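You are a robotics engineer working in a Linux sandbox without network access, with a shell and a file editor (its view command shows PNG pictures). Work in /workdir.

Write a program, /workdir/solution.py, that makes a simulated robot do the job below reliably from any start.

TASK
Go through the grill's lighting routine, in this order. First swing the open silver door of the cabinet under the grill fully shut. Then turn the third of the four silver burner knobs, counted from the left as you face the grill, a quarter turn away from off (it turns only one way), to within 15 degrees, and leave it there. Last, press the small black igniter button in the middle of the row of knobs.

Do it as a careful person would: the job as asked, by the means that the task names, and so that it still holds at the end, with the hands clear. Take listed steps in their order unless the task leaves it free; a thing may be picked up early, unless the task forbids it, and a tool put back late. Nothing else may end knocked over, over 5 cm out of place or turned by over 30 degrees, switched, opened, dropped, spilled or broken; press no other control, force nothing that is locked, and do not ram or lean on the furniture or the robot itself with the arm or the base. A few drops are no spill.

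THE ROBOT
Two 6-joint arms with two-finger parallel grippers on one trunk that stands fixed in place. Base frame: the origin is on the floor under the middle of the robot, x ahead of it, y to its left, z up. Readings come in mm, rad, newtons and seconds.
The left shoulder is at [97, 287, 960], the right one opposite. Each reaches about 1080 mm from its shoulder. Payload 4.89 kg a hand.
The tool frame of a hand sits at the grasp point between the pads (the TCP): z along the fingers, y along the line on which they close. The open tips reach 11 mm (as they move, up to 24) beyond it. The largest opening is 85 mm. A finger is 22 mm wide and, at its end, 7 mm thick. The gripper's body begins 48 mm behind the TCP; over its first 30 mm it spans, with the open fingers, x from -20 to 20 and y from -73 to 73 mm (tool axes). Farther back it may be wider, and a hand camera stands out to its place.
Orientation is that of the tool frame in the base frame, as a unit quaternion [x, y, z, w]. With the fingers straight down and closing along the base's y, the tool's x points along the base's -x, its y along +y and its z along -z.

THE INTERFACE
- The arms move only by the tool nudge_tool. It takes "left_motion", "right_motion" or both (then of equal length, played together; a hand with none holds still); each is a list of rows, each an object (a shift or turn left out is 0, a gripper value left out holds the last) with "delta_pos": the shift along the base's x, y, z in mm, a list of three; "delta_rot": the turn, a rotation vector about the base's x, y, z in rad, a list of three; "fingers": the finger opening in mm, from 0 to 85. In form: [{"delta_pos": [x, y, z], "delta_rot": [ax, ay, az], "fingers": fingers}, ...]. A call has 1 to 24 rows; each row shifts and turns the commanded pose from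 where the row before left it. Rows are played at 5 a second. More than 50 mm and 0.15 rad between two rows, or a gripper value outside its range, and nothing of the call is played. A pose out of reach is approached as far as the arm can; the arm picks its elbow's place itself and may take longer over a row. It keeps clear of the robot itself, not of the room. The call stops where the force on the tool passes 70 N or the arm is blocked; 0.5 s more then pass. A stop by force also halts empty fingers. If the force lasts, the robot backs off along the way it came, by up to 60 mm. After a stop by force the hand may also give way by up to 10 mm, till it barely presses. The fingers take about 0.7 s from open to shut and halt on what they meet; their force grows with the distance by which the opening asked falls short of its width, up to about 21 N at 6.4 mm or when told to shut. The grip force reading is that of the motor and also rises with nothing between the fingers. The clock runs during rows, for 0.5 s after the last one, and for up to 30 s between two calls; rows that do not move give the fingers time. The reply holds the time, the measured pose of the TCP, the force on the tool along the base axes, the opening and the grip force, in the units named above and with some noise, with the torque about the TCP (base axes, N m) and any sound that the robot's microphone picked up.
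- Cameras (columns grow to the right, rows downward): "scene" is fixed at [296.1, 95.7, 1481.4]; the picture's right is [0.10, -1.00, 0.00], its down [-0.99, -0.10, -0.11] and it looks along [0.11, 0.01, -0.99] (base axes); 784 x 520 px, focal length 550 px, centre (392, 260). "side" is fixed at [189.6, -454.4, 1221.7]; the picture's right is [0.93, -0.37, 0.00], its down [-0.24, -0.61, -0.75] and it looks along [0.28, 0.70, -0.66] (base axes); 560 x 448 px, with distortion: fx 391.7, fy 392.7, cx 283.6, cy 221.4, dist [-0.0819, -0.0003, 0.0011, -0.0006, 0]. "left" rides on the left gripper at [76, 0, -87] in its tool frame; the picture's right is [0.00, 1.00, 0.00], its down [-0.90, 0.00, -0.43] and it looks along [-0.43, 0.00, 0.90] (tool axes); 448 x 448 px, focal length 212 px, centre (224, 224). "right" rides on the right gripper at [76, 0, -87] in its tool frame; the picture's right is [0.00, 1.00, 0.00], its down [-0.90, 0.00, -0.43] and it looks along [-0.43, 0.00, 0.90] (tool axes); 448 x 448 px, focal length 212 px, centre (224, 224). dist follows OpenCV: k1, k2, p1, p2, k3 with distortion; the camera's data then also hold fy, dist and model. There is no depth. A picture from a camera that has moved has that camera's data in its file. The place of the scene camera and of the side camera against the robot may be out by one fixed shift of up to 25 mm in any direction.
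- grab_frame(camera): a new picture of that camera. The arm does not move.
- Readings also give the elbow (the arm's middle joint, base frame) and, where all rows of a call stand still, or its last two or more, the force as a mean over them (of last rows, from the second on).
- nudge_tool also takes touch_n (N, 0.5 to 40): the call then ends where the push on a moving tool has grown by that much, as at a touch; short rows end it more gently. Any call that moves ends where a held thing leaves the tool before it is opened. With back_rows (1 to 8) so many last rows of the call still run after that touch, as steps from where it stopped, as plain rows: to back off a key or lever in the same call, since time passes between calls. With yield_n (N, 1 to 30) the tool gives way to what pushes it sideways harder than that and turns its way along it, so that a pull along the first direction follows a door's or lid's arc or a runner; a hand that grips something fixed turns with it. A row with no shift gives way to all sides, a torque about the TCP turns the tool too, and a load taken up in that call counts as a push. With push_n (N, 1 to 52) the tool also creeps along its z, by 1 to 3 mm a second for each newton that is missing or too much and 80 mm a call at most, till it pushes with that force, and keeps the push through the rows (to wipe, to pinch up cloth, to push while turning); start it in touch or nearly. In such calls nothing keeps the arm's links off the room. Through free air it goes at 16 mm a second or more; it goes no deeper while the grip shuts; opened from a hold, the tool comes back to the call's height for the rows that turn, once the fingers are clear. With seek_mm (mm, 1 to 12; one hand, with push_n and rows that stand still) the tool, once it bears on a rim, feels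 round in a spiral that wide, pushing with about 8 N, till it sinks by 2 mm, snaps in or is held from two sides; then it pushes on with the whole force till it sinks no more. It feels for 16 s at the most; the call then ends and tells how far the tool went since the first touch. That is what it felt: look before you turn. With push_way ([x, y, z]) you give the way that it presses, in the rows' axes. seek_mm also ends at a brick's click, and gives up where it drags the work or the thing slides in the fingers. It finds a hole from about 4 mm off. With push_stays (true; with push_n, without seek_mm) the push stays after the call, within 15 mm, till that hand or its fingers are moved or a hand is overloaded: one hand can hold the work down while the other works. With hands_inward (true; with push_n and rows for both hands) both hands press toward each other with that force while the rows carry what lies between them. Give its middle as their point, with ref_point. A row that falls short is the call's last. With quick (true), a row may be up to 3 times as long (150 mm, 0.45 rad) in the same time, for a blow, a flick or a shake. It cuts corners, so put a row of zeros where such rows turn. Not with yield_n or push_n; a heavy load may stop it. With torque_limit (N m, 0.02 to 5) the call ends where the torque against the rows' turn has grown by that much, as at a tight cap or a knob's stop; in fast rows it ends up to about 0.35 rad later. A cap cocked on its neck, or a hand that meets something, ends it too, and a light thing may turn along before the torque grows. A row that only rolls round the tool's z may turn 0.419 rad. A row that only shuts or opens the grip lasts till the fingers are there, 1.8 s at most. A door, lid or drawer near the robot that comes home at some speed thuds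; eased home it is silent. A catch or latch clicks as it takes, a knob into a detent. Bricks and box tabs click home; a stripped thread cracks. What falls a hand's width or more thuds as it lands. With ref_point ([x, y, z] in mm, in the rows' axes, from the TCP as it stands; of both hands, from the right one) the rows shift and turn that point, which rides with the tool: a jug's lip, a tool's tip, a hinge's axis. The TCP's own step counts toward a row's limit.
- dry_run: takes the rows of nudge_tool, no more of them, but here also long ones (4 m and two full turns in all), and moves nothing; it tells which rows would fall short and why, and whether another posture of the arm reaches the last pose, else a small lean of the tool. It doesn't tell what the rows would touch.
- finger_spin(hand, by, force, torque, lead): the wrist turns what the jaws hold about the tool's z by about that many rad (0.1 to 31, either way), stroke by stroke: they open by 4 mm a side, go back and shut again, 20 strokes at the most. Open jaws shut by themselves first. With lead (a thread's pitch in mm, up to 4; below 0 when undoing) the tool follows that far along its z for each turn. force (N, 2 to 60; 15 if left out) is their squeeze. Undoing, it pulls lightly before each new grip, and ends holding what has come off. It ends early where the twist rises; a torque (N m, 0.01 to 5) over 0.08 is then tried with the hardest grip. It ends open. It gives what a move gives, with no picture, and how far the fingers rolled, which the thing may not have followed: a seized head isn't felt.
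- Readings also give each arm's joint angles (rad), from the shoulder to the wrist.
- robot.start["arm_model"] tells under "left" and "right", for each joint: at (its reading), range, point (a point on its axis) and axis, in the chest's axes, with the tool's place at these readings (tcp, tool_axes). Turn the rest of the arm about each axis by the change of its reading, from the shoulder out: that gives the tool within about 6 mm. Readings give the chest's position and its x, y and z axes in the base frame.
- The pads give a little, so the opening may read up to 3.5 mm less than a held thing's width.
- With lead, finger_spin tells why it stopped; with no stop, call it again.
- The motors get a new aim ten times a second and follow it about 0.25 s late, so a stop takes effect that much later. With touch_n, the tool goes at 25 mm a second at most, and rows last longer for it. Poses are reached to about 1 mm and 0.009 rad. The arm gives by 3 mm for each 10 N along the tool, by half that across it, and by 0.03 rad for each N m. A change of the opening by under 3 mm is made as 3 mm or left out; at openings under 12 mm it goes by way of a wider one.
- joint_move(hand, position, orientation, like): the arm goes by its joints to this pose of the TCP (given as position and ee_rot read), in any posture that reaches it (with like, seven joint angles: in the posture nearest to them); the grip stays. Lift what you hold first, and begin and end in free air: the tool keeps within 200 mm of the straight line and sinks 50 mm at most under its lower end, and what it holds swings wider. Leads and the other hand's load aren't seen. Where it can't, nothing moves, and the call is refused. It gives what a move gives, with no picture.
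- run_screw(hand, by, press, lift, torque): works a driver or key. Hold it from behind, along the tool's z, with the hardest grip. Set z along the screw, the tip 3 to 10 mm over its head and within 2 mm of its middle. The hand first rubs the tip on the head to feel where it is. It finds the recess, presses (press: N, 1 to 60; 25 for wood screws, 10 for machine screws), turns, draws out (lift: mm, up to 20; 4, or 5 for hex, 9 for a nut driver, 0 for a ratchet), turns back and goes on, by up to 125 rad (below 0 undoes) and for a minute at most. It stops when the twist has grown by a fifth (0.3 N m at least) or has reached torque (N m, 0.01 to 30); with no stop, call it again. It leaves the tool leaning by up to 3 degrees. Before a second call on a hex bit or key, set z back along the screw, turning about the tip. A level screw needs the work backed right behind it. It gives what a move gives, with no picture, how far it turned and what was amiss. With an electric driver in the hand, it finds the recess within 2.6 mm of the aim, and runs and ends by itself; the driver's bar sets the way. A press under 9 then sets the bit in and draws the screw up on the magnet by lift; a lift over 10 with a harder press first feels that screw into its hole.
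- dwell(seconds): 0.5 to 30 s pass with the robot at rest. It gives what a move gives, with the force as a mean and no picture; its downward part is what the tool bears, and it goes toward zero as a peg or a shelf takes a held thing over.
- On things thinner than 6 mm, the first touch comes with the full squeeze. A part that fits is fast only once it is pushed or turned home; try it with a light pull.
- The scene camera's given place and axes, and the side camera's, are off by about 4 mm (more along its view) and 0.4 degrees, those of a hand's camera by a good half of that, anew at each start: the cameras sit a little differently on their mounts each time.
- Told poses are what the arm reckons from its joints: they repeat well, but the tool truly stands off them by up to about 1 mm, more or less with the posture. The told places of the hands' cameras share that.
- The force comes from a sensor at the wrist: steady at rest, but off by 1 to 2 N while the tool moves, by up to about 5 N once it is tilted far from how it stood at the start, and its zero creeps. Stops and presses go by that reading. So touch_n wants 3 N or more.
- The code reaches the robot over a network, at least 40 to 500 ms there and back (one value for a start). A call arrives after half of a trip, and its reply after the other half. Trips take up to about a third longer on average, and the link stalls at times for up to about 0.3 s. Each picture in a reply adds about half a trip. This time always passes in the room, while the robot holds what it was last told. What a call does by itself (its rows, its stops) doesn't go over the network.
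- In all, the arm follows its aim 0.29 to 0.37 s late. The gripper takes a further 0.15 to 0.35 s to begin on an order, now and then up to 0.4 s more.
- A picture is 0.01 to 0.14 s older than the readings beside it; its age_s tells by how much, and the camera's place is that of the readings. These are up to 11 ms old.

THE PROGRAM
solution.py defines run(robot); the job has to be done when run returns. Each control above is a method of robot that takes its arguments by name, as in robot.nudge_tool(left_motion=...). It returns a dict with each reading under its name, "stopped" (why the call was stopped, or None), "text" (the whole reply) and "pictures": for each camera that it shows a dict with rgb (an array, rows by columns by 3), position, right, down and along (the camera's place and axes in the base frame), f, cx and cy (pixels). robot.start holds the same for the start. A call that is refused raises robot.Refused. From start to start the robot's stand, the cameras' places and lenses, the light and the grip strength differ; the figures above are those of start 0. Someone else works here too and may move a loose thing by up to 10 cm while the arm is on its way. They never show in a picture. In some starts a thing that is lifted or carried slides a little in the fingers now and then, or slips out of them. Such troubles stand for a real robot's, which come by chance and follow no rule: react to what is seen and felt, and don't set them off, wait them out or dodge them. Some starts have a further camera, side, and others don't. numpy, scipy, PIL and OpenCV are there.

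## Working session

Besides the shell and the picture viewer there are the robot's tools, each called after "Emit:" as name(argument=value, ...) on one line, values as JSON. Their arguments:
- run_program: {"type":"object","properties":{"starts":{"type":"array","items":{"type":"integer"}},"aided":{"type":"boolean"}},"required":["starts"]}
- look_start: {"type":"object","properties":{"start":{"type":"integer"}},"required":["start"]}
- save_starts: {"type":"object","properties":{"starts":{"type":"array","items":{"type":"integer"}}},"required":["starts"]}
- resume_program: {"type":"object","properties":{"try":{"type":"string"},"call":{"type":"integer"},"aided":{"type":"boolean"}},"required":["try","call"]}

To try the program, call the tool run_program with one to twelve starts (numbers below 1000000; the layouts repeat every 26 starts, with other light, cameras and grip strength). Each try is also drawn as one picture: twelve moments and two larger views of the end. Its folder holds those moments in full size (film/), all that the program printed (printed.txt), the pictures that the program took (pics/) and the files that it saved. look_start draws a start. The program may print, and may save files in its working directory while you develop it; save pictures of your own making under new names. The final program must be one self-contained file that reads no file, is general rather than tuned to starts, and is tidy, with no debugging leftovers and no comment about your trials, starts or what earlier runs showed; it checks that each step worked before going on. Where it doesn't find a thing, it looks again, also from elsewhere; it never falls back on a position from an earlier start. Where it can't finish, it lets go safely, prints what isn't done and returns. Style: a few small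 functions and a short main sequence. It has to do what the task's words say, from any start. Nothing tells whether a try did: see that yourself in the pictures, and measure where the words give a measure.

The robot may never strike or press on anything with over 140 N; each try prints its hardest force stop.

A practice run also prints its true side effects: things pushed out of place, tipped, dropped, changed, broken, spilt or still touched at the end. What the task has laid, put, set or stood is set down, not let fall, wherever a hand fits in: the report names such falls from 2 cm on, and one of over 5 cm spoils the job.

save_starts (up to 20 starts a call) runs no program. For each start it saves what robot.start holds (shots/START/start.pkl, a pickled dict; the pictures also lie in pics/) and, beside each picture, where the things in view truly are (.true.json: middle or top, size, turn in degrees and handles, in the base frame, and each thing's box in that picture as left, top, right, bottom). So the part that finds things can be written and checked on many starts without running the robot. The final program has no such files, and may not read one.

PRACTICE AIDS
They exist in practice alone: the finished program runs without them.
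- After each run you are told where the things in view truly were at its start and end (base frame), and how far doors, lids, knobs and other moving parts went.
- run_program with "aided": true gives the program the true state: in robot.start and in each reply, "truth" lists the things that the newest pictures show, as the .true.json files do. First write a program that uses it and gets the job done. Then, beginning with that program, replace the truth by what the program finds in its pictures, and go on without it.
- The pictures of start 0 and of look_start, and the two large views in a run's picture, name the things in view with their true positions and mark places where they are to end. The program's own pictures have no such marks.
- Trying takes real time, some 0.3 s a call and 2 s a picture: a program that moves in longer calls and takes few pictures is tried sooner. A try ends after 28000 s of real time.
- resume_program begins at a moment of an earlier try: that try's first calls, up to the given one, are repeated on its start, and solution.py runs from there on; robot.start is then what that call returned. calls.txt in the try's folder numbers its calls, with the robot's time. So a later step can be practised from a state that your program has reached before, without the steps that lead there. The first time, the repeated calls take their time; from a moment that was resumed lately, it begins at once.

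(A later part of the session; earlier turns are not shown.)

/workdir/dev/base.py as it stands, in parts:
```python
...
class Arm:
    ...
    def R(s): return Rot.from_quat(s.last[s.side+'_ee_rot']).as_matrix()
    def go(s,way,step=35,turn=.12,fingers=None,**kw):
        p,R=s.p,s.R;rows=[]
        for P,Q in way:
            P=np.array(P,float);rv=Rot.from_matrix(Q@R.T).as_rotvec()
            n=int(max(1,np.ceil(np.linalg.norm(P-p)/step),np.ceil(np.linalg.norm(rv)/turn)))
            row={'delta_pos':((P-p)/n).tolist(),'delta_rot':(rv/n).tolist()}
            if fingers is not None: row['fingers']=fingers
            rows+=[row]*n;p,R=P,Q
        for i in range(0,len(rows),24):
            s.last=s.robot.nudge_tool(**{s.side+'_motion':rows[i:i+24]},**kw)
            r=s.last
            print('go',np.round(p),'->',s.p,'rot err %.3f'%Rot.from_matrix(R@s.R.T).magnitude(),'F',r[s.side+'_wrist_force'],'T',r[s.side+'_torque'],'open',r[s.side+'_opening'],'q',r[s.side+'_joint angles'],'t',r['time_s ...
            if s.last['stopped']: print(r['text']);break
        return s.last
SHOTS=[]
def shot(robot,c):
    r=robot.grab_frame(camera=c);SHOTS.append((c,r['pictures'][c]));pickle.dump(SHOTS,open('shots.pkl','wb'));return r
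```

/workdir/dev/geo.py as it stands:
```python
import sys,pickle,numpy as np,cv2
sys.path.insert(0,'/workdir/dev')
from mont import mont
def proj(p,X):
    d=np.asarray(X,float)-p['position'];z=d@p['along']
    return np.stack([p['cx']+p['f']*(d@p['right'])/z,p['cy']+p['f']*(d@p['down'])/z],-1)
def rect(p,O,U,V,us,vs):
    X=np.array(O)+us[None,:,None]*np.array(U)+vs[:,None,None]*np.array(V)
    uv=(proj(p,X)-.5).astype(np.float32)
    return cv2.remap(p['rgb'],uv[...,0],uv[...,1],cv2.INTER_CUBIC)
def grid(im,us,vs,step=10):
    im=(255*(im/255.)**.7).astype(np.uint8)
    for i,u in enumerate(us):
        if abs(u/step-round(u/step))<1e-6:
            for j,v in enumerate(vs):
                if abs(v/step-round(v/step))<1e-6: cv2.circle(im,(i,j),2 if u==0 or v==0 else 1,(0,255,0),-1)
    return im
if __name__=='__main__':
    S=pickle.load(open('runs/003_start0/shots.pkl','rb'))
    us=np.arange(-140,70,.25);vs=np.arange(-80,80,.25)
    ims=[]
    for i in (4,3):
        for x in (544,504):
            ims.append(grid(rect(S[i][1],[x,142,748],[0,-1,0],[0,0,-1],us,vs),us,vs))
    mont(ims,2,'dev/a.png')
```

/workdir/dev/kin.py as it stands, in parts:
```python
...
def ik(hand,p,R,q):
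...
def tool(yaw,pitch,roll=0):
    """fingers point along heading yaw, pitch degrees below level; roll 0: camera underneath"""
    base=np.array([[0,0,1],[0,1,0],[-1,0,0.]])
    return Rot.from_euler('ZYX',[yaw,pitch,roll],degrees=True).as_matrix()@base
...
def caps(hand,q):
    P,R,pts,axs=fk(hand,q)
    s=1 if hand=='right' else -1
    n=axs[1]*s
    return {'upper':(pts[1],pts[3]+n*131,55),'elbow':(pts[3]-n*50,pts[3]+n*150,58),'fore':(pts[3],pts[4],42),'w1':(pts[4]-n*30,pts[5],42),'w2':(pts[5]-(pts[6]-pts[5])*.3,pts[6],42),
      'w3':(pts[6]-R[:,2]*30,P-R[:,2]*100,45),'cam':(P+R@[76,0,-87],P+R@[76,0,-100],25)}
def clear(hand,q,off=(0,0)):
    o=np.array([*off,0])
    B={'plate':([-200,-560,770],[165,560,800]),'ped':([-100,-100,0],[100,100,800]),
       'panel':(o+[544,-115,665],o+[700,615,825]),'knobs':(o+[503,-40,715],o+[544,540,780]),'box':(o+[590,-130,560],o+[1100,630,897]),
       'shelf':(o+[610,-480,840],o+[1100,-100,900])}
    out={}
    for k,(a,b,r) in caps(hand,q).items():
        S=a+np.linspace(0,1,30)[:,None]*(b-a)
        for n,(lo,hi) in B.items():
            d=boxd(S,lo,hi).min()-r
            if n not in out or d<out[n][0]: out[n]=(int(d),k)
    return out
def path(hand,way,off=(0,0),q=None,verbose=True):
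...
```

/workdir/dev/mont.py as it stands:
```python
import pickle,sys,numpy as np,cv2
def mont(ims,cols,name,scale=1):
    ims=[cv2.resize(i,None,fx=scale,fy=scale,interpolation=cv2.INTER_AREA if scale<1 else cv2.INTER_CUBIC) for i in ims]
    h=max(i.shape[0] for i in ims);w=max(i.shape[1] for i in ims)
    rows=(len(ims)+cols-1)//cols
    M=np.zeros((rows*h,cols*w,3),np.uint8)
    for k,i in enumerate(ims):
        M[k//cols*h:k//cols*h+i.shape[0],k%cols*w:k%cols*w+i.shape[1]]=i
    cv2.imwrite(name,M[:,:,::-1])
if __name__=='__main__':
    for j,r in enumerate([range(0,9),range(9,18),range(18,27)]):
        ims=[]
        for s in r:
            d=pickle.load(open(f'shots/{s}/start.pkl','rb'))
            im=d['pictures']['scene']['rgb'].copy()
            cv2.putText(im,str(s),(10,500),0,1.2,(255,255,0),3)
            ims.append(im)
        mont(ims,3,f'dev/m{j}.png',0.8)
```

View /workdir/dev/a.png

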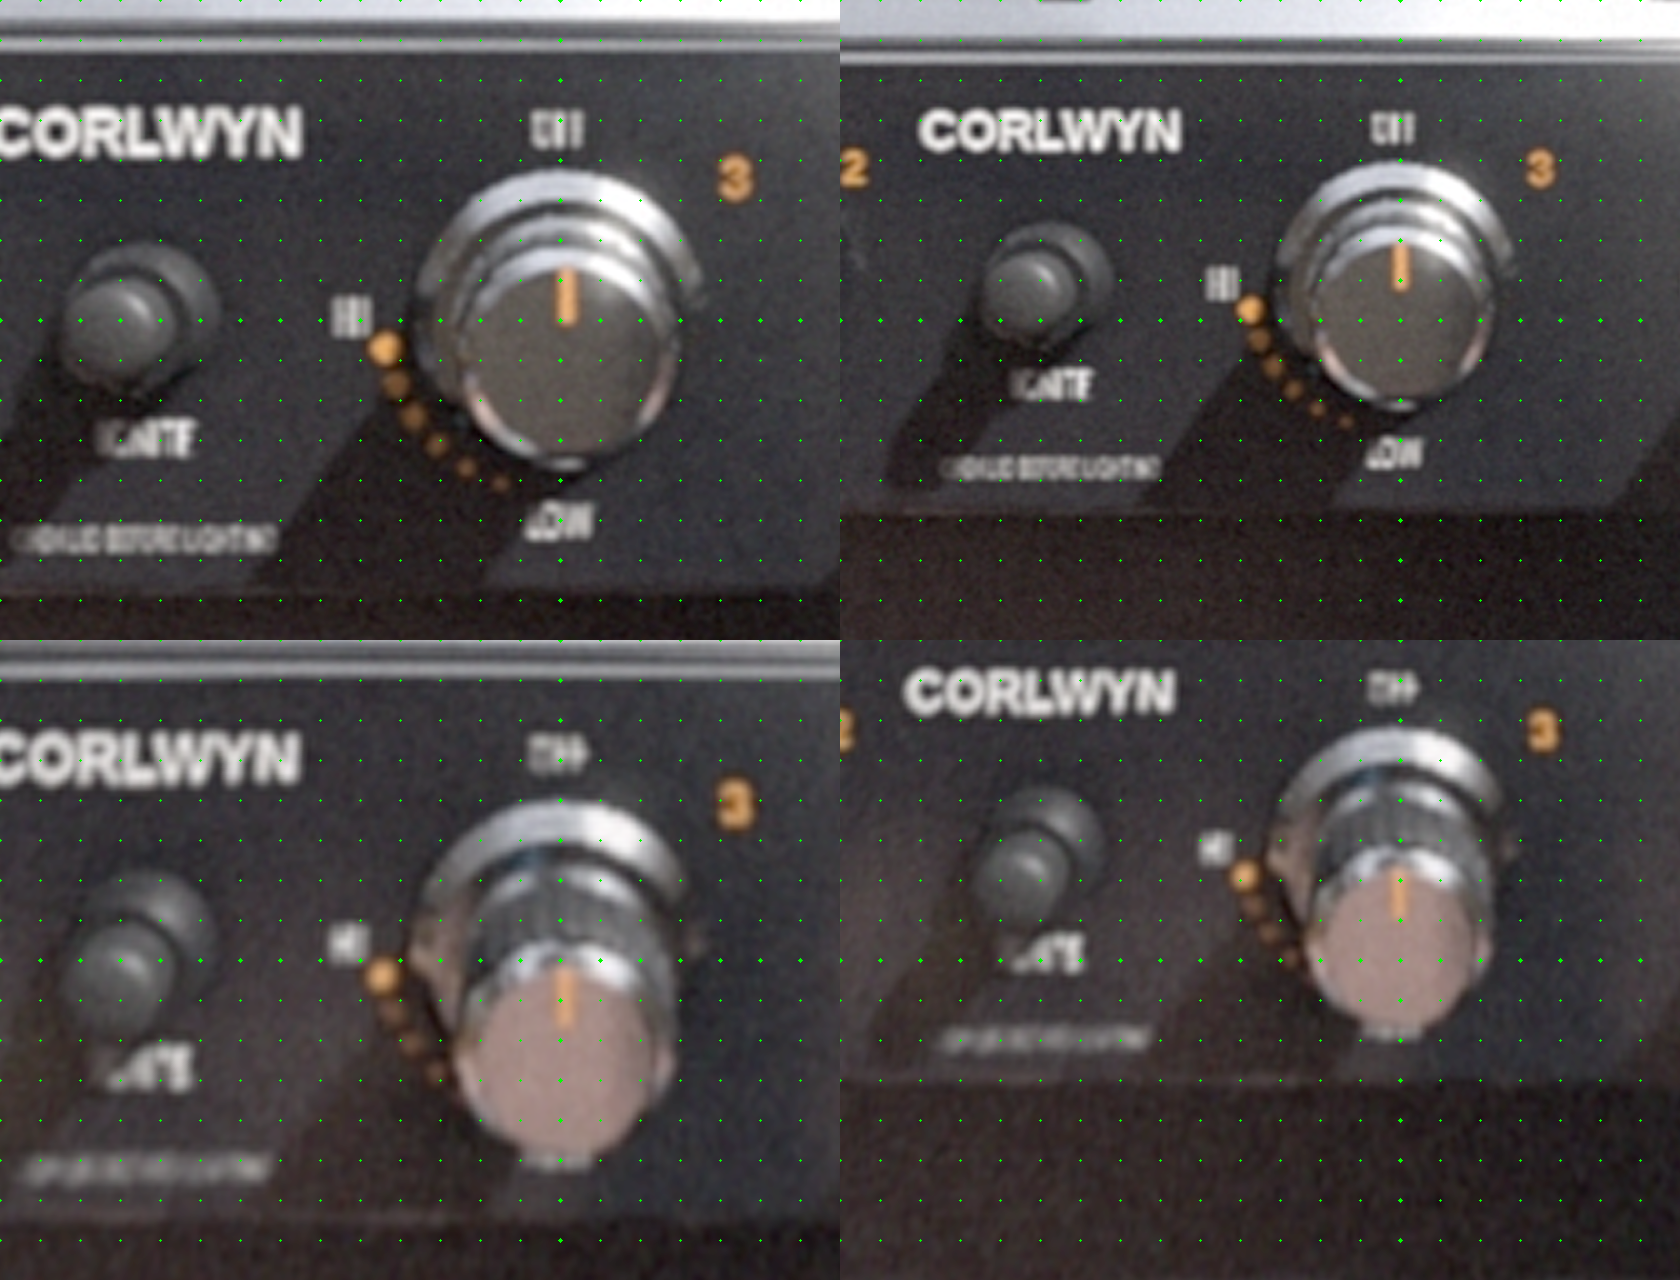

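```bash
cd /workdir; grep -v '^go' runs/003_start0/printed.txt | grep -iv -E '^(left|right|chest|time)' | head; cat > dev/g2.py <<'E'
from geo import *
S=pickle.load(open('../runs/003_start0/shots.pkl','rb'))
us=np.arange(-350,50,.5);vs=np.arange(-70,70,.5)
ims=[]
D=pickle.load(open('../shots/0/start.pkl','rb'))['pictures']
for z in (552,580):
  for p in (S[1][1],S[2][1],S[9][1],S[8][1]):
    ims.append(grid(rect(p,[608,-50,z],[1,0,0],[0,-1,0],us,vs),us,vs,20))
ims=[ims[i//2+4*(i%2)] for i in range(8)]
mont(ims,2,'a.png')
E
cd dev; python3 g2.py
```

```text
taken
```

View /workdir/dev/a.png

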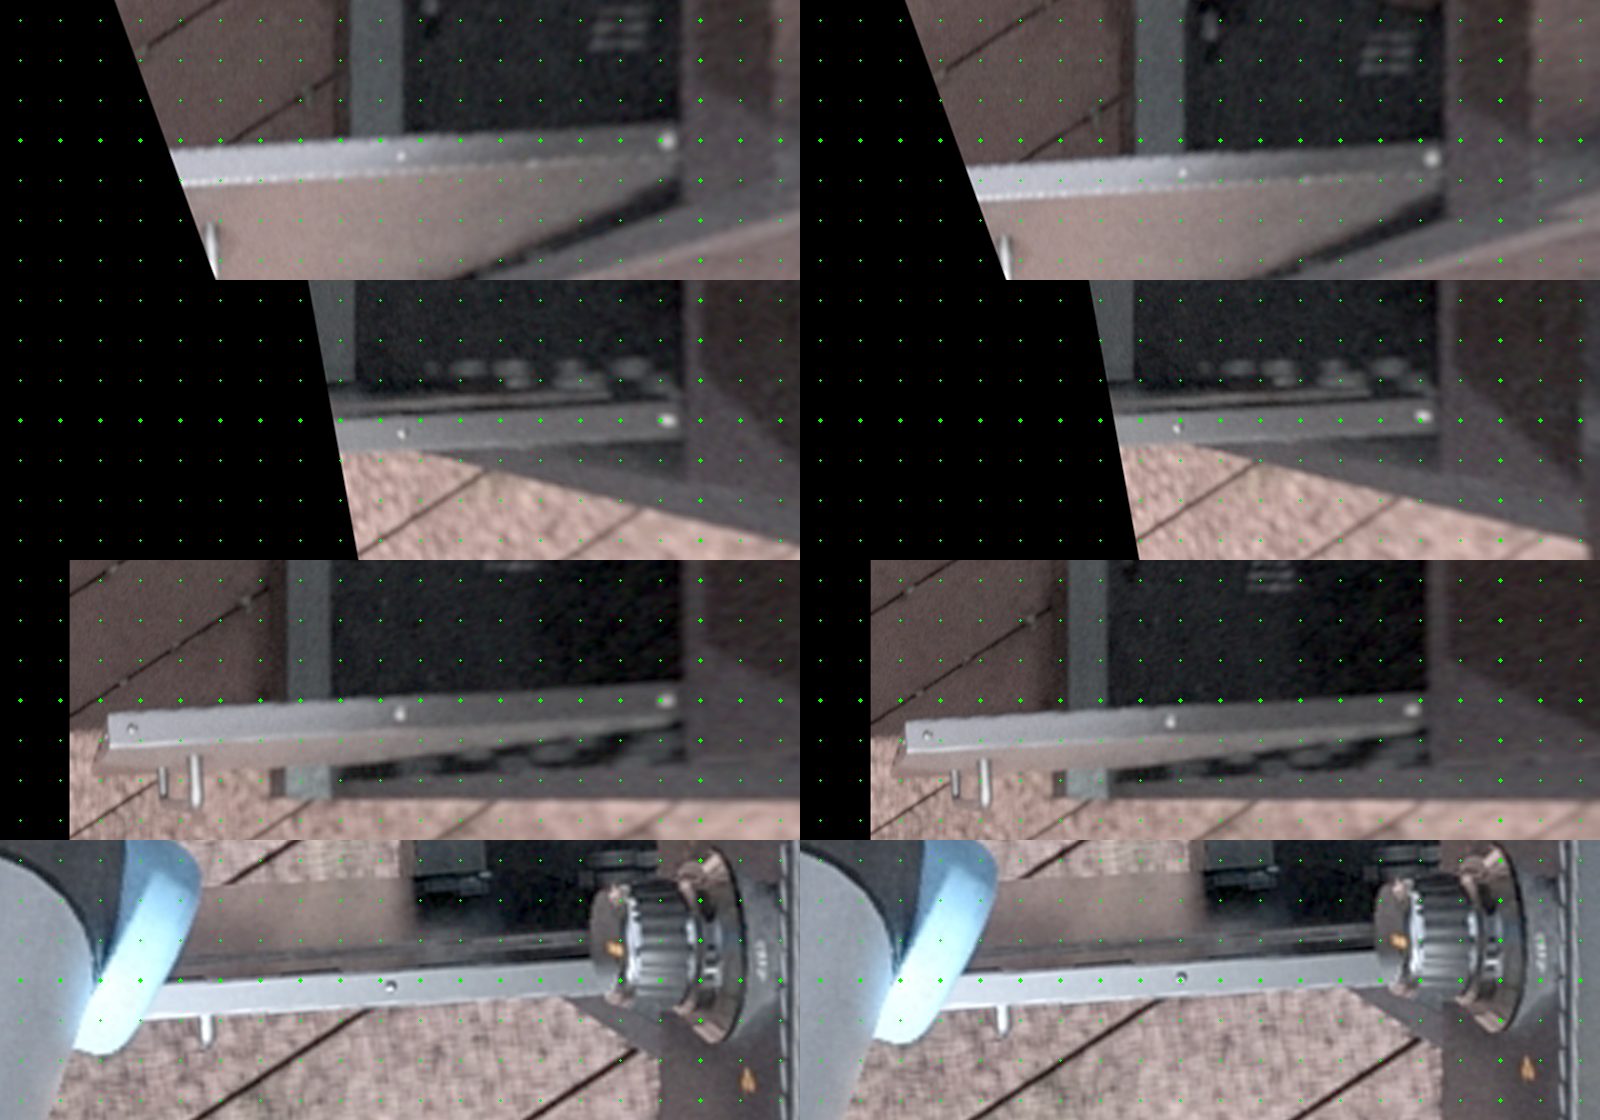

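```bash
cd /workdir/dev; python3 - <<'E'
s=open('kin.py').read()
old=s[s.index("    return {'upper'"):s.index("def clear")]
new='''    W=P-R[:,2]*242;a5=(W-pts[5])/100
    return {'upper':(pts[1],pts[3]+n*131,55),'elbow':(pts[3]-n*10,pts[3]+n*150,58),'fore':(pts[3],pts[4],40),'w1':(pts[4]-n*15,pts[5],40),'w2':(pts[5]-a5*15,W,40),
      'w3':(W-R[:,2]*15,P-R[:,2]*100,40),'cam':(P+R@[76,0,-87],P+R@[76,0,-100],25)}
'''
s=s.replace(old,new).replace("'ped':([-100,-100,0],[100,100,800])","'ped':([-80,-80,0],[80,80,800])").replace("[165,560,800]","[163,560,797]")
open('kin.py','w').write(s)
E
cat > p4.py <<'E'
from kin import *
A=np.array
q=path('right',[(A([400,150,900]),tool(0,45))],verbose=False)
path('right',[(A([420.8,149.4,830]),tool(0,25)),(A([424,148,820]),tool(0,22))],q=q)
for off in [(0,0),(0,-50),(100,-50),(100,-100)]:
  o=np.array([*off,0])
  print('RIGHT',off)
  H=o+[608,-50,0]
  def dp(a,pitch,yaw=None,r=250,z=515,gap=0):
      t=np.radians(a);R=tool(a if yaw is None else yaw,pitch);g=9+gap
      return (H+[-r*np.sin(t)-g*np.cos(t),r*np.cos(t)-g*np.sin(t),z]-24*R[:,2],R)
  path('right',[(o+[430,-150,800],tool(0,70)),dp(93,60,70,gap=70,z=640),dp(93,55,70,gap=50),dp(93,55,70),dp(70,50,55),dp(45,45,38),dp(20,40,20),dp(0,35,5),dp(0,35,5,gap=100),(o+[480,142,620],tool(0,0)),(o+[480,142,748],tool(0,0)),(o+[520,142,748],tool(0,0)),(o+[480,142,748],tool(0,0)),(o+[480,250,748],tool(0,0)),(o+[505,250,748],tool(0,0)),(o+[480,250,748],tool(0,0)),(o+[420,200,700],tool(0,0))],off,q=q)
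E
python3 p4.py
```

```text
[421. 149. 830.] [1.1  0.92 0.   1.8  3.49 2.51 0.69] lim 0.46 step 0.16 err 0.000 {'plate': (14, 'w2'), 'ped': (58, 'w2')}
[424 148 820] [1.1  0.98 0.   1.77 3.59 2.54 0.63] lim 0.42 step 0.03 err 0.000 {'plate': (-12, 'w2'), 'ped': (48, 'w2')}
RIGHT (0, 0)
[ 430 -150  800] [0.41 0.33 0.   2.45 3.1  1.71 0.39] lim 0.41 step 0.07 err 0.000 {}
[ 358. -153.  661.] [ 0.07  0.99  0.    2.64  3.87  1.1  -1.09] lim 0.22 step 0.10 err 0.000 {'plate': (23, 'w2')}
[ 357. -135.  535.] [ 0.08  1.48  0.    2.38  4.15  1.02 -1.06] lim 0.48 step 0.12 err 0.000 {'plate': (0, 'w2')}
[354. -85. 535.] [ 0.26  1.43  0.    2.31  4.13  1.08 -0.86] lim 0.52 step 0.07 err 0.000 {'plate': (42, 'w2')}
[361.  14. 533.] [ 0.6   1.43  0.    2.11  4.2   1.34 -0.28] lim 0.52 step 0.22 err 0.000 {'plate': (62, 'w1')}
[411. 110. 532.] [0.81 1.42 0.   1.81 4.01 1.68 0.11] lim 0.53 step 0.11 err 0.000 {'plate': (72, 'w3')}
[497. 176. 530.] [0.88 1.48 0.   1.44 3.72 1.97 0.36] lim 0.47 step 0.10 err 0.000 {'plate': (89, 'w3')}
[579. 198. 529.] [0.88 1.6  0.   1.09 3.47 2.19 0.53] lim 0.36 step 0.13 err 0.000 {'panel': (51, 'w3'), 'knobs': (60, 'fore'), 'box': (52, 'w3')}
[479. 198. 529.] [1.01 1.54 0.   1.27 3.53 2.28 0.64] lim 0.42 step 0.07 err 0.000 {'panel': (72, 'w3'), 'knobs': (83, 'fore'), 'box': (85, 'w3')}
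[480 142 620] [ 1.03  1.76  0.    0.97  4.3   2.61 -0.  ] lim 0.19 step 0.12 err 0.000 {'plate': (24, 'elbow'), 'ped': (40, 'elbow')}
[480 142 748] [ 1.03  1.45  0.    1.29  4.31  2.61 -0.  ] lim 0.36 step 0.08 err 0.000 {'plate': (23, 'w3'), 'ped': (64, 'elbow'), 'knobs': (83, 'w3')}
[520 142 748] [ 0.98  1.47  0.    1.24  4.28  2.55 -0.  ] lim 0.42 step 0.02 err 0.000 {'plate': (36, 'w3'), 'panel': (84, 'w3'), 'knobs': (43, 'w3')}
[480 142 748] [ 1.03  1.45  0.    1.29  4.31  2.61 -0.  ] lim 0.36 step 0.02 err 0.000 {'plate': (23, 'w3'), 'knobs': (56, 'w3')}
[480 250 748] [ 1.12  1.61  0.    0.83  4.    2.69 -0.  ] lim 0.28 step 0.14 err 0.000 {'plate': (23, 'w3'), 'ped': (89, 'elbow'), 'knobs': (83, 'w3')}
[505 250 748] [ 1.08  1.62  0.    0.79  3.98  2.65 -0.  ] lim 0.31 step 0.01 err 0.000 {'plate': (31, 'w3'), 'ped': (86, 'elbow'), 'knobs': (58, 'w3')}
[480 250 748] [ 1.12  1.61  0.    0.83  4.    2.69 -0.  ] lim 0.28 step 0.01 err 0.000 {'plate': (23, 'w3'), 'ped': (87, 'elbow'), 'knobs': (66, 'w3')}
[420 200 700] [ 1.17  1.61  0.    1.01  4.2   2.74 -0.  ] lim 0.23 step 0.07 err 0.000 {'plate': (15, 'w3'), 'ped': (83, 'elbow')}
RIGHT (0, -50)
[ 430 -200  800] [0.27 0.29 0.   2.54 3.17 1.66 0.26] lim 0.32 step 0.08 err 0.000 {}
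[ 358. -203.  661.] [-0.12  1.02  0.    2.72  3.86  1.06 -1.31] lim 0.15 step 0.10 err 0.000 {'plate': (31, 'w1')}
[ 357. -185.  535.] [-0.12  1.52  0.    2.45  4.13  0.98 -1.3 ] lim 0.41 step 0.13 err 0.000 {'plate': (-6, 'w1'), 'shelf': (79, 'elbow')}
[ 354. -135.  535.] [ 0.08  1.48  0.    2.39  4.16  1.02 -1.06] lim 0.47 step 0.08 err 0.000 {'plate': (28, 'w2'), 'shelf': (88, 'elbow')}
[361. -36. 533.] [ 0.47  1.48  0.    2.19  4.31  1.26 -0.39] lim 0.45 step 0.24 err 0.000 {'plate': (53, 'w1')}
[411.  60. 532.] [0.73 1.44 0.   1.91 4.13 1.62 0.05] lim 0.52 step 0.13 err 0.000 {'plate': (72, 'w3')}
[497. 126. 530.] [0.83 1.47 0.   1.57 3.85 1.93 0.32] lim 0.49 step 0.09 err 0.000 {'plate': (89, 'w3')}
[579. 148. 529.] [0.83 1.56 0.   1.24 3.61 2.16 0.49] lim 0.40 step 0.12 err 0.000 {'panel': (51, 'w3'), 'knobs': (59, 'fore'), 'box': (52, 'w3')}
[479. 148. 529.] [0.96 1.52 0.   1.42 3.68 2.25 0.6 ] lim 0.44 step 0.06 err 0.000 {'panel': (72, 'w3'), 'knobs': (83, 'fore'), 'box': (85, 'w3')}
[480  92 620] [ 0.99  1.72  0.    1.15  4.44  2.56 -0.  ] lim 0.24 step 0.11 err 0.000 {'plate': (42, 'elbow'), 'ped': (64, 'upper')}
[480  92 748] [ 0.99  1.42  0.    1.45  4.44  2.56 -0.  ] lim 0.32 step 0.07 err 0.000 {'plate': (23, 'w3'), 'ped': (83, 'upper'), 'knobs': (83, 'w3')}
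[520  92 748] [0.93 1.43 0.   1.41 4.4  2.5  0.  ] lim 0.36 step 0.02 err 0.000 {'plate': (36, 'w3'), 'panel': (84, 'w3'), 'knobs': (43, 'w3')}
[480  92 748] [ 0.99  1.42  0.    1.45  4.44  2.56 -0.  ] lim 0.32 step 0.02 err 0.000 {'plate': (23, 'w3'), 'knobs': (56, 'w3')}
[480 200 748] [ 1.08  1.52  0.    1.07  4.16  2.65 -0.  ] lim 0.31 step 0.11 err 0.000 {'plate': (23, 'w3'), 'knobs': (83, 'w3')}
[505 200 748] [ 1.05  1.53  0.    1.03  4.14  2.62 -0.  ] lim 0.35 step 0.01 err 0.000 {'plate': (31, 'w3'), 'knobs': (58, 'w3')}
[480 200 748] [ 1.08  1.52  0.    1.07  4.16  2.65 -0.  ] lim 0.31 step 0.01 err 0.000 {'plate': (23, 'w3'), 'knobs': (66, 'w3')}
[420 150 700] [ 1.13  1.56  0.    1.21  4.34  2.71 -0.  ] lim 0.26 step 0.06 err 0.000 {'plate': (15, 'w3'), 'ped': (68, 'w3')}
RIGHT (100, -50)
[ 530 -200  800] [0.21 0.41 0.   2.31 3.06 1.64 0.2 ] lim 0.55 step 0.06 err 0.000 {}
[ 458. -203.  661.] [-0.09  0.85  0.    2.48  3.47  1.07 -1.27] lim 0.39 step 0.09 err 0.000 {}
[ 457. -185.  535.] [-0.09  1.31  0.    2.28  3.77  0.98 -1.25] lim 0.58 step 0.10 err 0.000 {}
[ 454. -135.  535.] [ 0.06  1.32  0.    2.23  3.81  1.02 -1.09] lim 0.64 step 0.06 err 0.000 {}
[461. -36. 533.] [ 0.35  1.39  0.    2.06  4.05  1.19 -0.49] lim 0.56 step 0.21 err 0.000 {}
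[511.  60. 532.] [ 0.59  1.42  0.    1.77  3.98  1.52 -0.05] lim 0.54 step 0.13 err 0.000 {}
[597. 126. 530.] [0.7  1.5  0.   1.39 3.73 1.84 0.23] lim 0.46 step 0.11 err 0.000 {}
[679. 148. 529.] [0.72 1.63 0.   1.   3.49 2.08 0.4 ] lim 0.32 step 0.15 err 0.000 {'panel': (51, 'w3'), 'knobs': (68, 'w3'), 'box': (52, 'w3')}
[579. 148. 529.] [0.83 1.56 0.   1.24 3.61 2.16 0.49] lim 0.40 step 0.09 err 0.000 {'panel': (72, 'w3'), 'knobs': (87, 'w3'), 'box': (85, 'w3')}
[580  92 620] [0.84 1.75 0.   1.   4.32 2.41 0.  ] lim 0.20 step 0.09 err 0.000 {'plate': (45, 'elbow'), 'ped': (76, 'upper')}
[580  92 748] [0.84 1.45 0.   1.31 4.33 2.41 0.  ] lim 0.43 step 0.08 err 0.000 {'plate': (69, 'upper'), 'knobs': (83, 'w3')}
[620  92 748] [0.79 1.47 0.   1.24 4.28 2.36 0.  ] lim 0.49 step 0.03 err 0.000 {'panel': (84, 'w3'), 'knobs': (43, 'w3')}
[580  92 748] [0.84 1.45 0.   1.31 4.33 2.41 0.  ] lim 0.43 step 0.03 err 0.000 {'knobs': (56, 'w3')}
[580 200 748] [ 0.95  1.58  0.    0.9   4.05  2.52 -0.  ] lim 0.38 step 0.12 err 0.000 {'knobs': (83, 'w3')}
[605 200 748] [0.92 1.6  0.   0.84 4.01 2.49 0.  ] lim 0.36 step 0.02 err 0.000 {'knobs': (58, 'w3')}
[580 200 748] [ 0.95  1.58  0.    0.9   4.05  2.52 -0.  ] lim 0.38 step 0.02 err 0.000 {'knobs': (66, 'w3')}
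[520 150 700] [ 0.98  1.59  0.    1.1   4.26  2.56 -0.  ] lim 0.37 step 0.08 err 0.000 {'plate': (82, 'w3')}
RIGHT (100, -100)
[ 530 -250  800] [0.09 0.38 0.   2.37 3.1  1.6  0.09] lim 0.49 step 0.07 err 0.000 {}
[ 458. -253.  661.] [-0.23  0.83  0.    2.51  3.41  1.05 -1.44] lim 0.35 step 0.10 err 0.000 {}
[ 457. -235.  535.] [-0.23  1.31  0.    2.32  3.71  0.96 -1.43] lim 0.54 step 0.11 err 0.000 {'plate': (78, 'w1')}
[ 454. -185.  535.] [-0.09  1.32  0.    2.28  3.78  0.98 -1.25] lim 0.58 step 0.06 err 0.000 {}
[461. -86. 533.] [ 0.22  1.42  0.    2.13  4.1   1.12 -0.61] lim 0.54 step 0.22 err 0.000 {}
[511.  10. 532.] [ 0.5   1.43  0.    1.86  4.07  1.45 -0.12] lim 0.53 step 0.14 err 0.000 {}
[597.  76. 530.] [0.63 1.48 0.   1.51 3.84 1.79 0.19] lim 0.47 step 0.10 err 0.000 {}
[679.  98. 529.] [0.66 1.59 0.   1.15 3.62 2.03 0.36] lim 0.37 step 0.13 err 0.000 {'panel': (51, 'w3'), 'knobs': (68, 'w3'), 'box': (52, 'w3')}
[579.  98. 529.] [0.77 1.53 0.   1.38 3.75 2.12 0.44] lim 0.42 step 0.08 err 0.000 {'panel': (72, 'w3'), 'knobs': (87, 'w3'), 'box': (85, 'w3')}
[580  42 620] [0.78 1.72 0.   1.16 4.45 2.35 0.  ] lim 0.24 step 0.09 err 0.000 {'plate': (64, 'upper')}
[580  42 748] [0.78 1.41 0.   1.46 4.45 2.35 0.  ] lim 0.32 step 0.07 err 0.000 {'plate': (83, 'upper'), 'knobs': (83, 'w3')}
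[620  42 748] [0.73 1.43 0.   1.39 4.39 2.3  0.  ] lim 0.37 step 0.03 err 0.000 {'panel': (84, 'w3'), 'knobs': (43, 'w3')}
[580  42 748] [0.78 1.41 0.   1.46 4.45 2.35 0.  ] lim 0.32 step 0.03 err 0.000 {'knobs': (56, 'w3')}
[580 150 748] [0.9  1.51 0.   1.11 4.19 2.48 0.  ] lim 0.45 step 0.10 err 0.000 {'knobs': (83, 'w3')}
[605 150 748] [0.87 1.52 0.   1.06 4.16 2.44 0.  ] lim 0.43 step 0.02 err 0.000 {'knobs': (58, 'w3')}
[580 150 748] [0.9  1.51 0.   1.11 4.19 2.48 0.  ] lim 0.45 step 0.02 err 0.000 {'knobs': (66, 'w3')}
[520 100 700] [ 0.93  1.54  0.    1.28  4.39  2.5  -0.  ] lim 0.37 step 0.07 err 0.000 {'plate': (82, 'w3')}
```

```bash
cd /workdir/dev; cat > p5.py <<'E'
from kin import *
A=np.array
q0=path('right',[(A([430,-150,800]),tool(0,70))],verbose=False)
def dp(H,a,pitch,yaw=None,r=250,z=515,gap=0):
    t=np.radians(a);R=tool(a if yaw is None else yaw,pitch);g=9+gap
    return (H+[-r*np.sin(t)-g*np.cos(t),r*np.cos(t)-g*np.sin(t),z]-24*R[:,2],R)
for r in (220,250):
 for pitch in (50,60,70):
  for yaw in (50,70,90,110):
    res=[]
    for off in [(0,0),(0,-50)]:
      H=A([*off,0])+[608,-50,0];w={};q=q0;lim=9
      for z,gap in [(750,60),(700,60),(650,60),(600,60),(560,60),(515,60),(515,30),(515,0)]:
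        q,e=ik('right',*dp(H,93,pitch,yaw,r,z,gap),q)
        lim=min(lim,2.862-q[3])
        for k,v in clear('right',q,off).items():
            if k not in w or v[0]<w[k][0]: w[k]=v
      res.append((round(lim,2),{k:v for k,v in w.items() if v[0]<70}))
    print(r,pitch,yaw,res)
E
python3 p5.py | sed 's/np.float64//g'
```

```text
220 50 50 [((0.11), {'plate': (-18, 'w2')}), ((0.02), {'plate': (-25, 'w1'), 'shelf': (55, 'elbow')})]
220 50 70 [((0.15), {'plate': (19, 'w2')}), ((0.09), {'plate': (3, 'w1')})]
220 50 90 [((0.27), {}), ((0.24), {'plate': (63, 'w1')})]
220 50 110 [((0.45), {}), ((0.42), {})]
220 60 50 [((0.18), {'plate': (0, 'w2')}), ((0.09), {'plate': (-4, 'w2')})]
220 60 70 [((0.22), {'plate': (32, 'w2')}), ((0.15), {'plate': (29, 'w2')})]
220 60 90 [((0.32), {}), ((0.27), {})]
220 60 110 [((0.44), {}), ((0.4), {})]
220 70 50 [((0.28), {'plate': (24, 'w2')}), ((0.2), {'plate': (20, 'w2')})]
220 70 70 [((0.31), {'plate': (47, 'w2')}), ((0.24), {'plate': (44, 'w2')})]
220 70 90 [((0.37), {}), ((0.31), {})]
220 70 110 [((0.45), {}), ((0.39), {})]
250 50 50 [((0.05), {'plate': (-40, 'w2')}), ((-0.06), {'plate': (-40, 'fore'), 'shelf': (51, 'elbow')})]
250 50 70 [((0.07), {'plate': (-10, 'w2')}), ((-0.0), {'plate': (-30, 'w1'), 'shelf': (54, 'elbow')})]
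250 50 90 [((0.19), {'plate': (44, 'w2')}), ((0.16), {'plate': (30, 'w1')})]
250 50 110 [((0.37), {}), ((0.34), {})]
250 60 50 [((0.11), {'plate': (-28, 'w2')}), ((0.02), {'plate': (-34, 'w2')})]
250 60 70 [((0.15), {'plate': (2, 'w2')}), ((0.07), {'plate': (0, 'w2')})]
250 60 90 [((0.24), {'plate': (44, 'w2')}), ((0.19), {'plate': (44, 'w2')})]
250 60 110 [((0.37), {}), ((0.32), {})]
250 70 50 [((0.22), {'plate': (-4, 'w2')}), ((0.13), {'plate': (-9, 'w2')})]
250 70 70 [((0.24), {'plate': (18, 'w2')}), ((0.16), {'plate': (14, 'w2')})]
250 70 90 [((0.3), {'plate': (46, 'w2')}), ((0.23), {'plate': (44, 'w2')})]
250 70 110 [((0.38), {}), ((0.31), {})]
```

```bash
cd /workdir/dev; python3 - <<'E'
s=open('base.py').read()
i=s.index("            print('go'");j=s.index("            if s.last['stopped']")
s=s[:i]+'''            print('go',np.round(p).tolist(),'->',s.p.tolist(),'re %.3f'%Rot.from_matrix(R@s.R.T).magnitude(),'F',r[s.side+'_wrist_force'],'T',r[s.side+'_torque'],'o',r[s.side+'_opening'],r[s.side+'_finger_force'],'t',r['time_s'],r['stopped'],extra(r),[t['now'] for t in r.get('truth',{}).get('things',[]) if t['name'] in WATCH] if isinstance(r.get('truth'),dict) else [t['now'] for t in r.get('truth',[]) if t['name'] in WATCH])
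            if s.last['stopped']: break
        return s.last
WATCH=('right cabinet door','third burner knob','igniter button')
def extra(r): return [l for l in r['text'].split('\\n') if not l.startswith(('left','right','chest','time'))],[k for k in r if not k.startswith(('left','right','chest','time','stopped','text','truth','pictures'))]
'''+s[s.index('SHOTS=[]'):]
open('base.py','w').write(s)
E
cat base.py - > ../solution.py <<'E'
def run(robot):
    tr=robot.start['truth'];tr=tr['things'] if isinstance(tr,dict) else tr
    T={t['name']:t for t in tr};K=np.array(T['third burner knob']['pivot']);H=np.array(T['right cabinet door']['pivot'])*[1,1,0]
    def dp(a,r=230,z=515,gap=0):
        t=np.radians(a);R=tool(a,35+20*a/93);g=9+gap
        return (H+[-r*np.sin(t)-g*np.cos(t),r*np.cos(t)-g*np.sin(t),z]-24*R[:,2],R)
    L,R=Arm(robot,'left'),Arm(robot,'right')
    L.go([([L.p[0],L.p[1],1000],tool(0,90)),([420,500,1000],tool(0,90))])
    R.go([([R.p[0],R.p[1],1000],tool(0,90)),([420,0,920],tool(10,50))]);shot(robot,'right')
    R.go([(H+[-180,-100,800],tool(0,70))]);shot(robot,'right')
    R.go([dp(93,z=700,gap=50),dp(93,gap=50)],fingers=0);shot(robot,'right');shot(robot,'side')
    R.go([dp(93,gap=10)])
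    R.go([dp(93,gap=-15)],touch_n=4,step=5)
    for a in (85,65,45,25):
        R.go([dp(b) for b in range(a,a-20,-2)],step=12)
    shot(robot,'side');shot(robot,'right')
    for g in (22,18,14,11,8,6,4,2,0,-2,-4,-6):
        R.go([dp(0,gap=g)],step=2)
    shot(robot,'side');shot(robot,'right')
    R.go([dp(0,gap=100)],fingers=85);shot(robot,'right')
    R.go([(K+[-75,0,-90],tool(0,0))]);shot(robot,'right')
    R.go([(K+[-64,0,0],tool(0,0))]);shot(robot,'right')
    R.go([(K+[-34,0,0],tool(0,0))],touch_n=6,step=5)
    R.go([(R.p,R.R)],fingers=0);shot(robot,'side');shot(robot,'right')
    for a in range(10,91,10):
        R.go([(K+[-34,0,0],tool(0,0,-a))]);shot(robot,'right')
    R.go([(R.p,R.R)],fingers=85)
    R.go([(K+[-64,0,0],tool(0,0,-90)),(K+[-64,0,0],tool(0,0))]);shot(robot,'right')
    R.go([(K+[-64,108,0],tool(0,0))]);shot(robot,'right')
    R.go([(R.p,R.R)],fingers=0);shot(robot,'right')
    for x in (-50,-46,-44,-42,-40,-38,-36,-34):
        R.go([(K+[x,108,0],tool(0,0))],step=2)
    shot(robot,'side');shot(robot,'right')
    R.go([(K+[-64,108,0],tool(0,0))]);shot(robot,'right')
E
```

```text
(no output)
```

Emit:
run_program(starts=[0], aided=true)

```text
start 0: the program ran to its end; ended at 90 s after 77 calls; force stops 8, the hardest at 101 N; side effects: none; picture: runs/004_start0/film.png
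truly, at the start (base frame, mm): right cabinet door middle [472.0, -56.0, 338.0], turned to 93.2 degrees (shut 0.0, open 115.0); third burner knob middle [527.0, 142.0, 748.0], turned to 0.0 degrees (shut 0.0, open 180.0); igniter button middle [534.0, 250.0, 748.0], slid to -0.0 (shut 0.0, open 5.0); battery cover middle [567.0, -134.0, 813.0], turned to -0.0 degrees (shut 0.0, open 100.0); second burner knob middle [527.0, 358.0, 748.0], turned to 0.0 degrees (shut 0.0, open 180.0); first burner knob middle [527.0, 508.0, 748.0], turned to 0.0 degrees (shut 0.0, open 180.0); fourth burner knob middle [527.0, -8.0, 748.0], turned to 0.0 degrees (shut 0.0, open 180.0); flame tent middle [850.0, -8.0, 816.0], turned -90.0 degrees; right cooking grate middle [850.0, 79.0, 889.0], turned -90.0 degrees; flame tent middle [850.0, 142.0, 816.0], turned -90.0 degrees; left cooking grate middle [850.0, 421.0, 889.0], turned -90.0 degrees; cast iron griddle middle [870.0, -280.0, 902.0], turned 0.0 degrees; flame tent middle [850.0, 358.0, 816.0], turned -90.0 degrees
truly, at the end (base frame, mm): right cabinet door middle [609.0, 86.0, 338.0], turned to -0.0 degrees (shut 0.0, open 115.0); third burner knob middle [527.0, 142.0, 748.0], turned to 0.0 degrees (shut 0.0, open 180.0); igniter button middle [534.0, 250.0, 748.0], slid to -0.0 (shut 0.0, open 5.0); second burner knob middle [527.0, 358.0, 748.0], turned to 0.0 degrees (shut 0.0, open 180.0); first burner knob middle [527.0, 508.0, 748.0], turned to 0.0 degrees (shut 0.0, open 180.0); fourth burner knob middle [527.0, -8.0, 748.0], turned to 0.0 degrees (shut 0.0, open 180.0); flame tent middle [850.0, 358.0, 816.0], turned -90.0 degrees; flame tent middle [850.0, 142.0, 816.0], turned -90.0 degrees; battery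 cover middle [567.0, -134.0, 813.0], turned to -0.0 degrees (shut 0.0, open 100.0); left cooking grate middle [850.0, 421.0, 889.0], turned -90.0 degrees; right cooking grate middle [850.0, 79.0, 889.0], turned -90.0 degrees; drip tray middle [903.0, 250.0, 615.0], slid to -0.0 (shut 0.0, open 400.0); wire brush middle [668.0, 870.0, 880.0], turned -88.0 degrees; flame tent middle [850.0, -8.0, 816.0], turned -90.0 degrees
truly, parts that move: right cabinet door turns from 0 (shut) to 115 (open) degrees: 93.2 at the start, 0 to 93.2 on the way, -0 at the end; third burner knob turns from 0 (shut) to 180 (open) degrees: 0 at the start, 0 to 8 on the way, 0 at the end; igniter button slides from 0 (shut) to 5 (open) mm: -0 at the start, -0 to 3.3 on the way, -0 at the end; battery cover turns from 0 (shut) to 100 (open) degrees: -0 at the start, -0 to -0 on the way, -0 at the end; second burner knob turns from 0 (shut) to 180 (open) degrees: 0 at the start, 0 to 0 on the way, 0 at the end; first burner knob turns from 0 (shut) to 180 (open) degrees: 0 at the start, 0 to 0 on the way, 0 at the end; fourth burner knob turns from 0 (shut) to 180 (open) degrees: 0 at the start, 0 to 0 on the way, 0 at the end; left cabinet door turns from 0 (shut) to 115 (open) degrees: 0 at the start, 0 to 0 on the way, 0 at the end
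1 N'], ['stops so far']) [-0.0, 0.0, -0.0]
go [480.0, 142.0, 748.0] -> [484.7, 142.7, 753.4] re 0.151 F [-0.8, 3.1, 6.3] T [0.05, 0.88, -0.36] o 85.1 0.1 t 72.8 None (['stops so far: 8, the hardest at 101 N'], ['stops so far']) [-0.0, 0.0, -0.0]
go [480.0, 250.0, 748.0] -> [479.5, 249.8, 748.4] re 0.003 F [-1.4, 2.3, 6.6] T [0.03, 0.91, -0.23] o 85.1 0.0 t 74.6 None (['stops so far: 8, the hardest at 101 N'], ['stops so far']) [-0.0, 0.0, -0.0]
go [480.0, 250.0, 748.0] -> [479.6, 249.5, 748.3] re 0.002 F [-1.3, 2.7, 6.4] T [0.01, 0.89, -0.29] o 0.0 17.2 t 76.8 None (['stops so far: 8, the hardest at 101 N'], ['stops so far']) [-0.0, 0.0, -0.0]
go [494.0, 250.0, 748.0] -> [494.7, 250.4, 748.4] re 0.000 F [-1.7, 2.5, 6.0] T [0.02, 0.82, -0.26] o 0.0 17.1 t 79.4 None (['stops so far: 8, the hardest at 101 N'], ['stops so far']) [-0.0, 0.0, -0.0]
go [498.0, 250.0, 748.0] -> [497.9, 250.0, 748.2] re 0.000 F [-1.6, 2.7, 6.7] T [0.0, 0.92, -0.31] o 0.0 17.4 t 80.7 None (['stops so far: 8, the hardest at 101 N'], ['stops so far']) [-0.0, 0.0, -0.0]
go [500.0, 250.0, 748.0] -> [500.0, 250.2, 747.7] re 0.002 F [-1.1, 2.7, 6.2] T [0.01, 0.87, -0.3] o 0.0 17.0 t 81.8 None (['stops so far: 8, the hardest at 101 N'], ['stops so far']) [-0.0, 0.0, -0.0]
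go [502.0, 250.0, 748.0] -> [501.7, 250.2, 747.5] re 0.007 F [-1.0, 2.9, 6.1] T [0.02, 0.84, -0.34] o 0.0 16.5 t 83.0 None (['stops so far: 8, the hardest at 101 N'], ['stops so far']) [-0.0, 0.0, -0.0]
go [504.0, 250.0, 748.0] -> [503.3, 249.9, 747.9] re 0.007 F [-3.4, 2.7, 6.3] T [0.02, 0.86, -0.36] o 0.0 11.1 t 84.2 None (['stops so far: 8, the hardest at 101 N'], ['stops so far']) [-0.0, 0.0, -0.0]
go [506.0, 250.0, 748.0] -> [503.5, 250.0, 747.9] re 0.003 F [-7.8, 0.5, 6.3] T [0.05, 0.8, -0.33] o 0.0 10.9 t 85.3 None (['stops so far: 8, the hardest at 101 N'], ['stops so far']) [-0.0, 0.0, 0.1]
go [508.0, 250.0, 748.0] -> [505.6, 249.8, 747.9] re 0.000 F [-15.4, 1.0, 7.2] T [0.03, 0.86, -0.37] o 0.0 11.1 t 86.7 None (['stops so far: 8, the hardest at 101 N'], ['stops so far']) [-0.0, 0.0, 1.9]
go [510.0, 250.0, 748.0] -> [506.9, 249.8, 748.1] re 0.004 F [-21.5, -1.0, 7.7] T [0.03, 0.79, -0.4] o 0.0 11.3 t 88.1 None (['heard: click', 'stops so far: 8, the hardest at 101 N'], ['heard', 'stops so far']) [-0.0, 0.0, 3.3]
go [480.0, 250.0, 748.0] -> [489.6, 250.1, 747.9] re 0.008 F [-0.8, 2.3, 6.4] T [0.03, 0.88, -0.26] o 0.0 17.2 t 89.5 None (['stops so far: 8, the hardest at 101 N'], ['stops so far']) [-0.0, 0.0, -0.0]
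```

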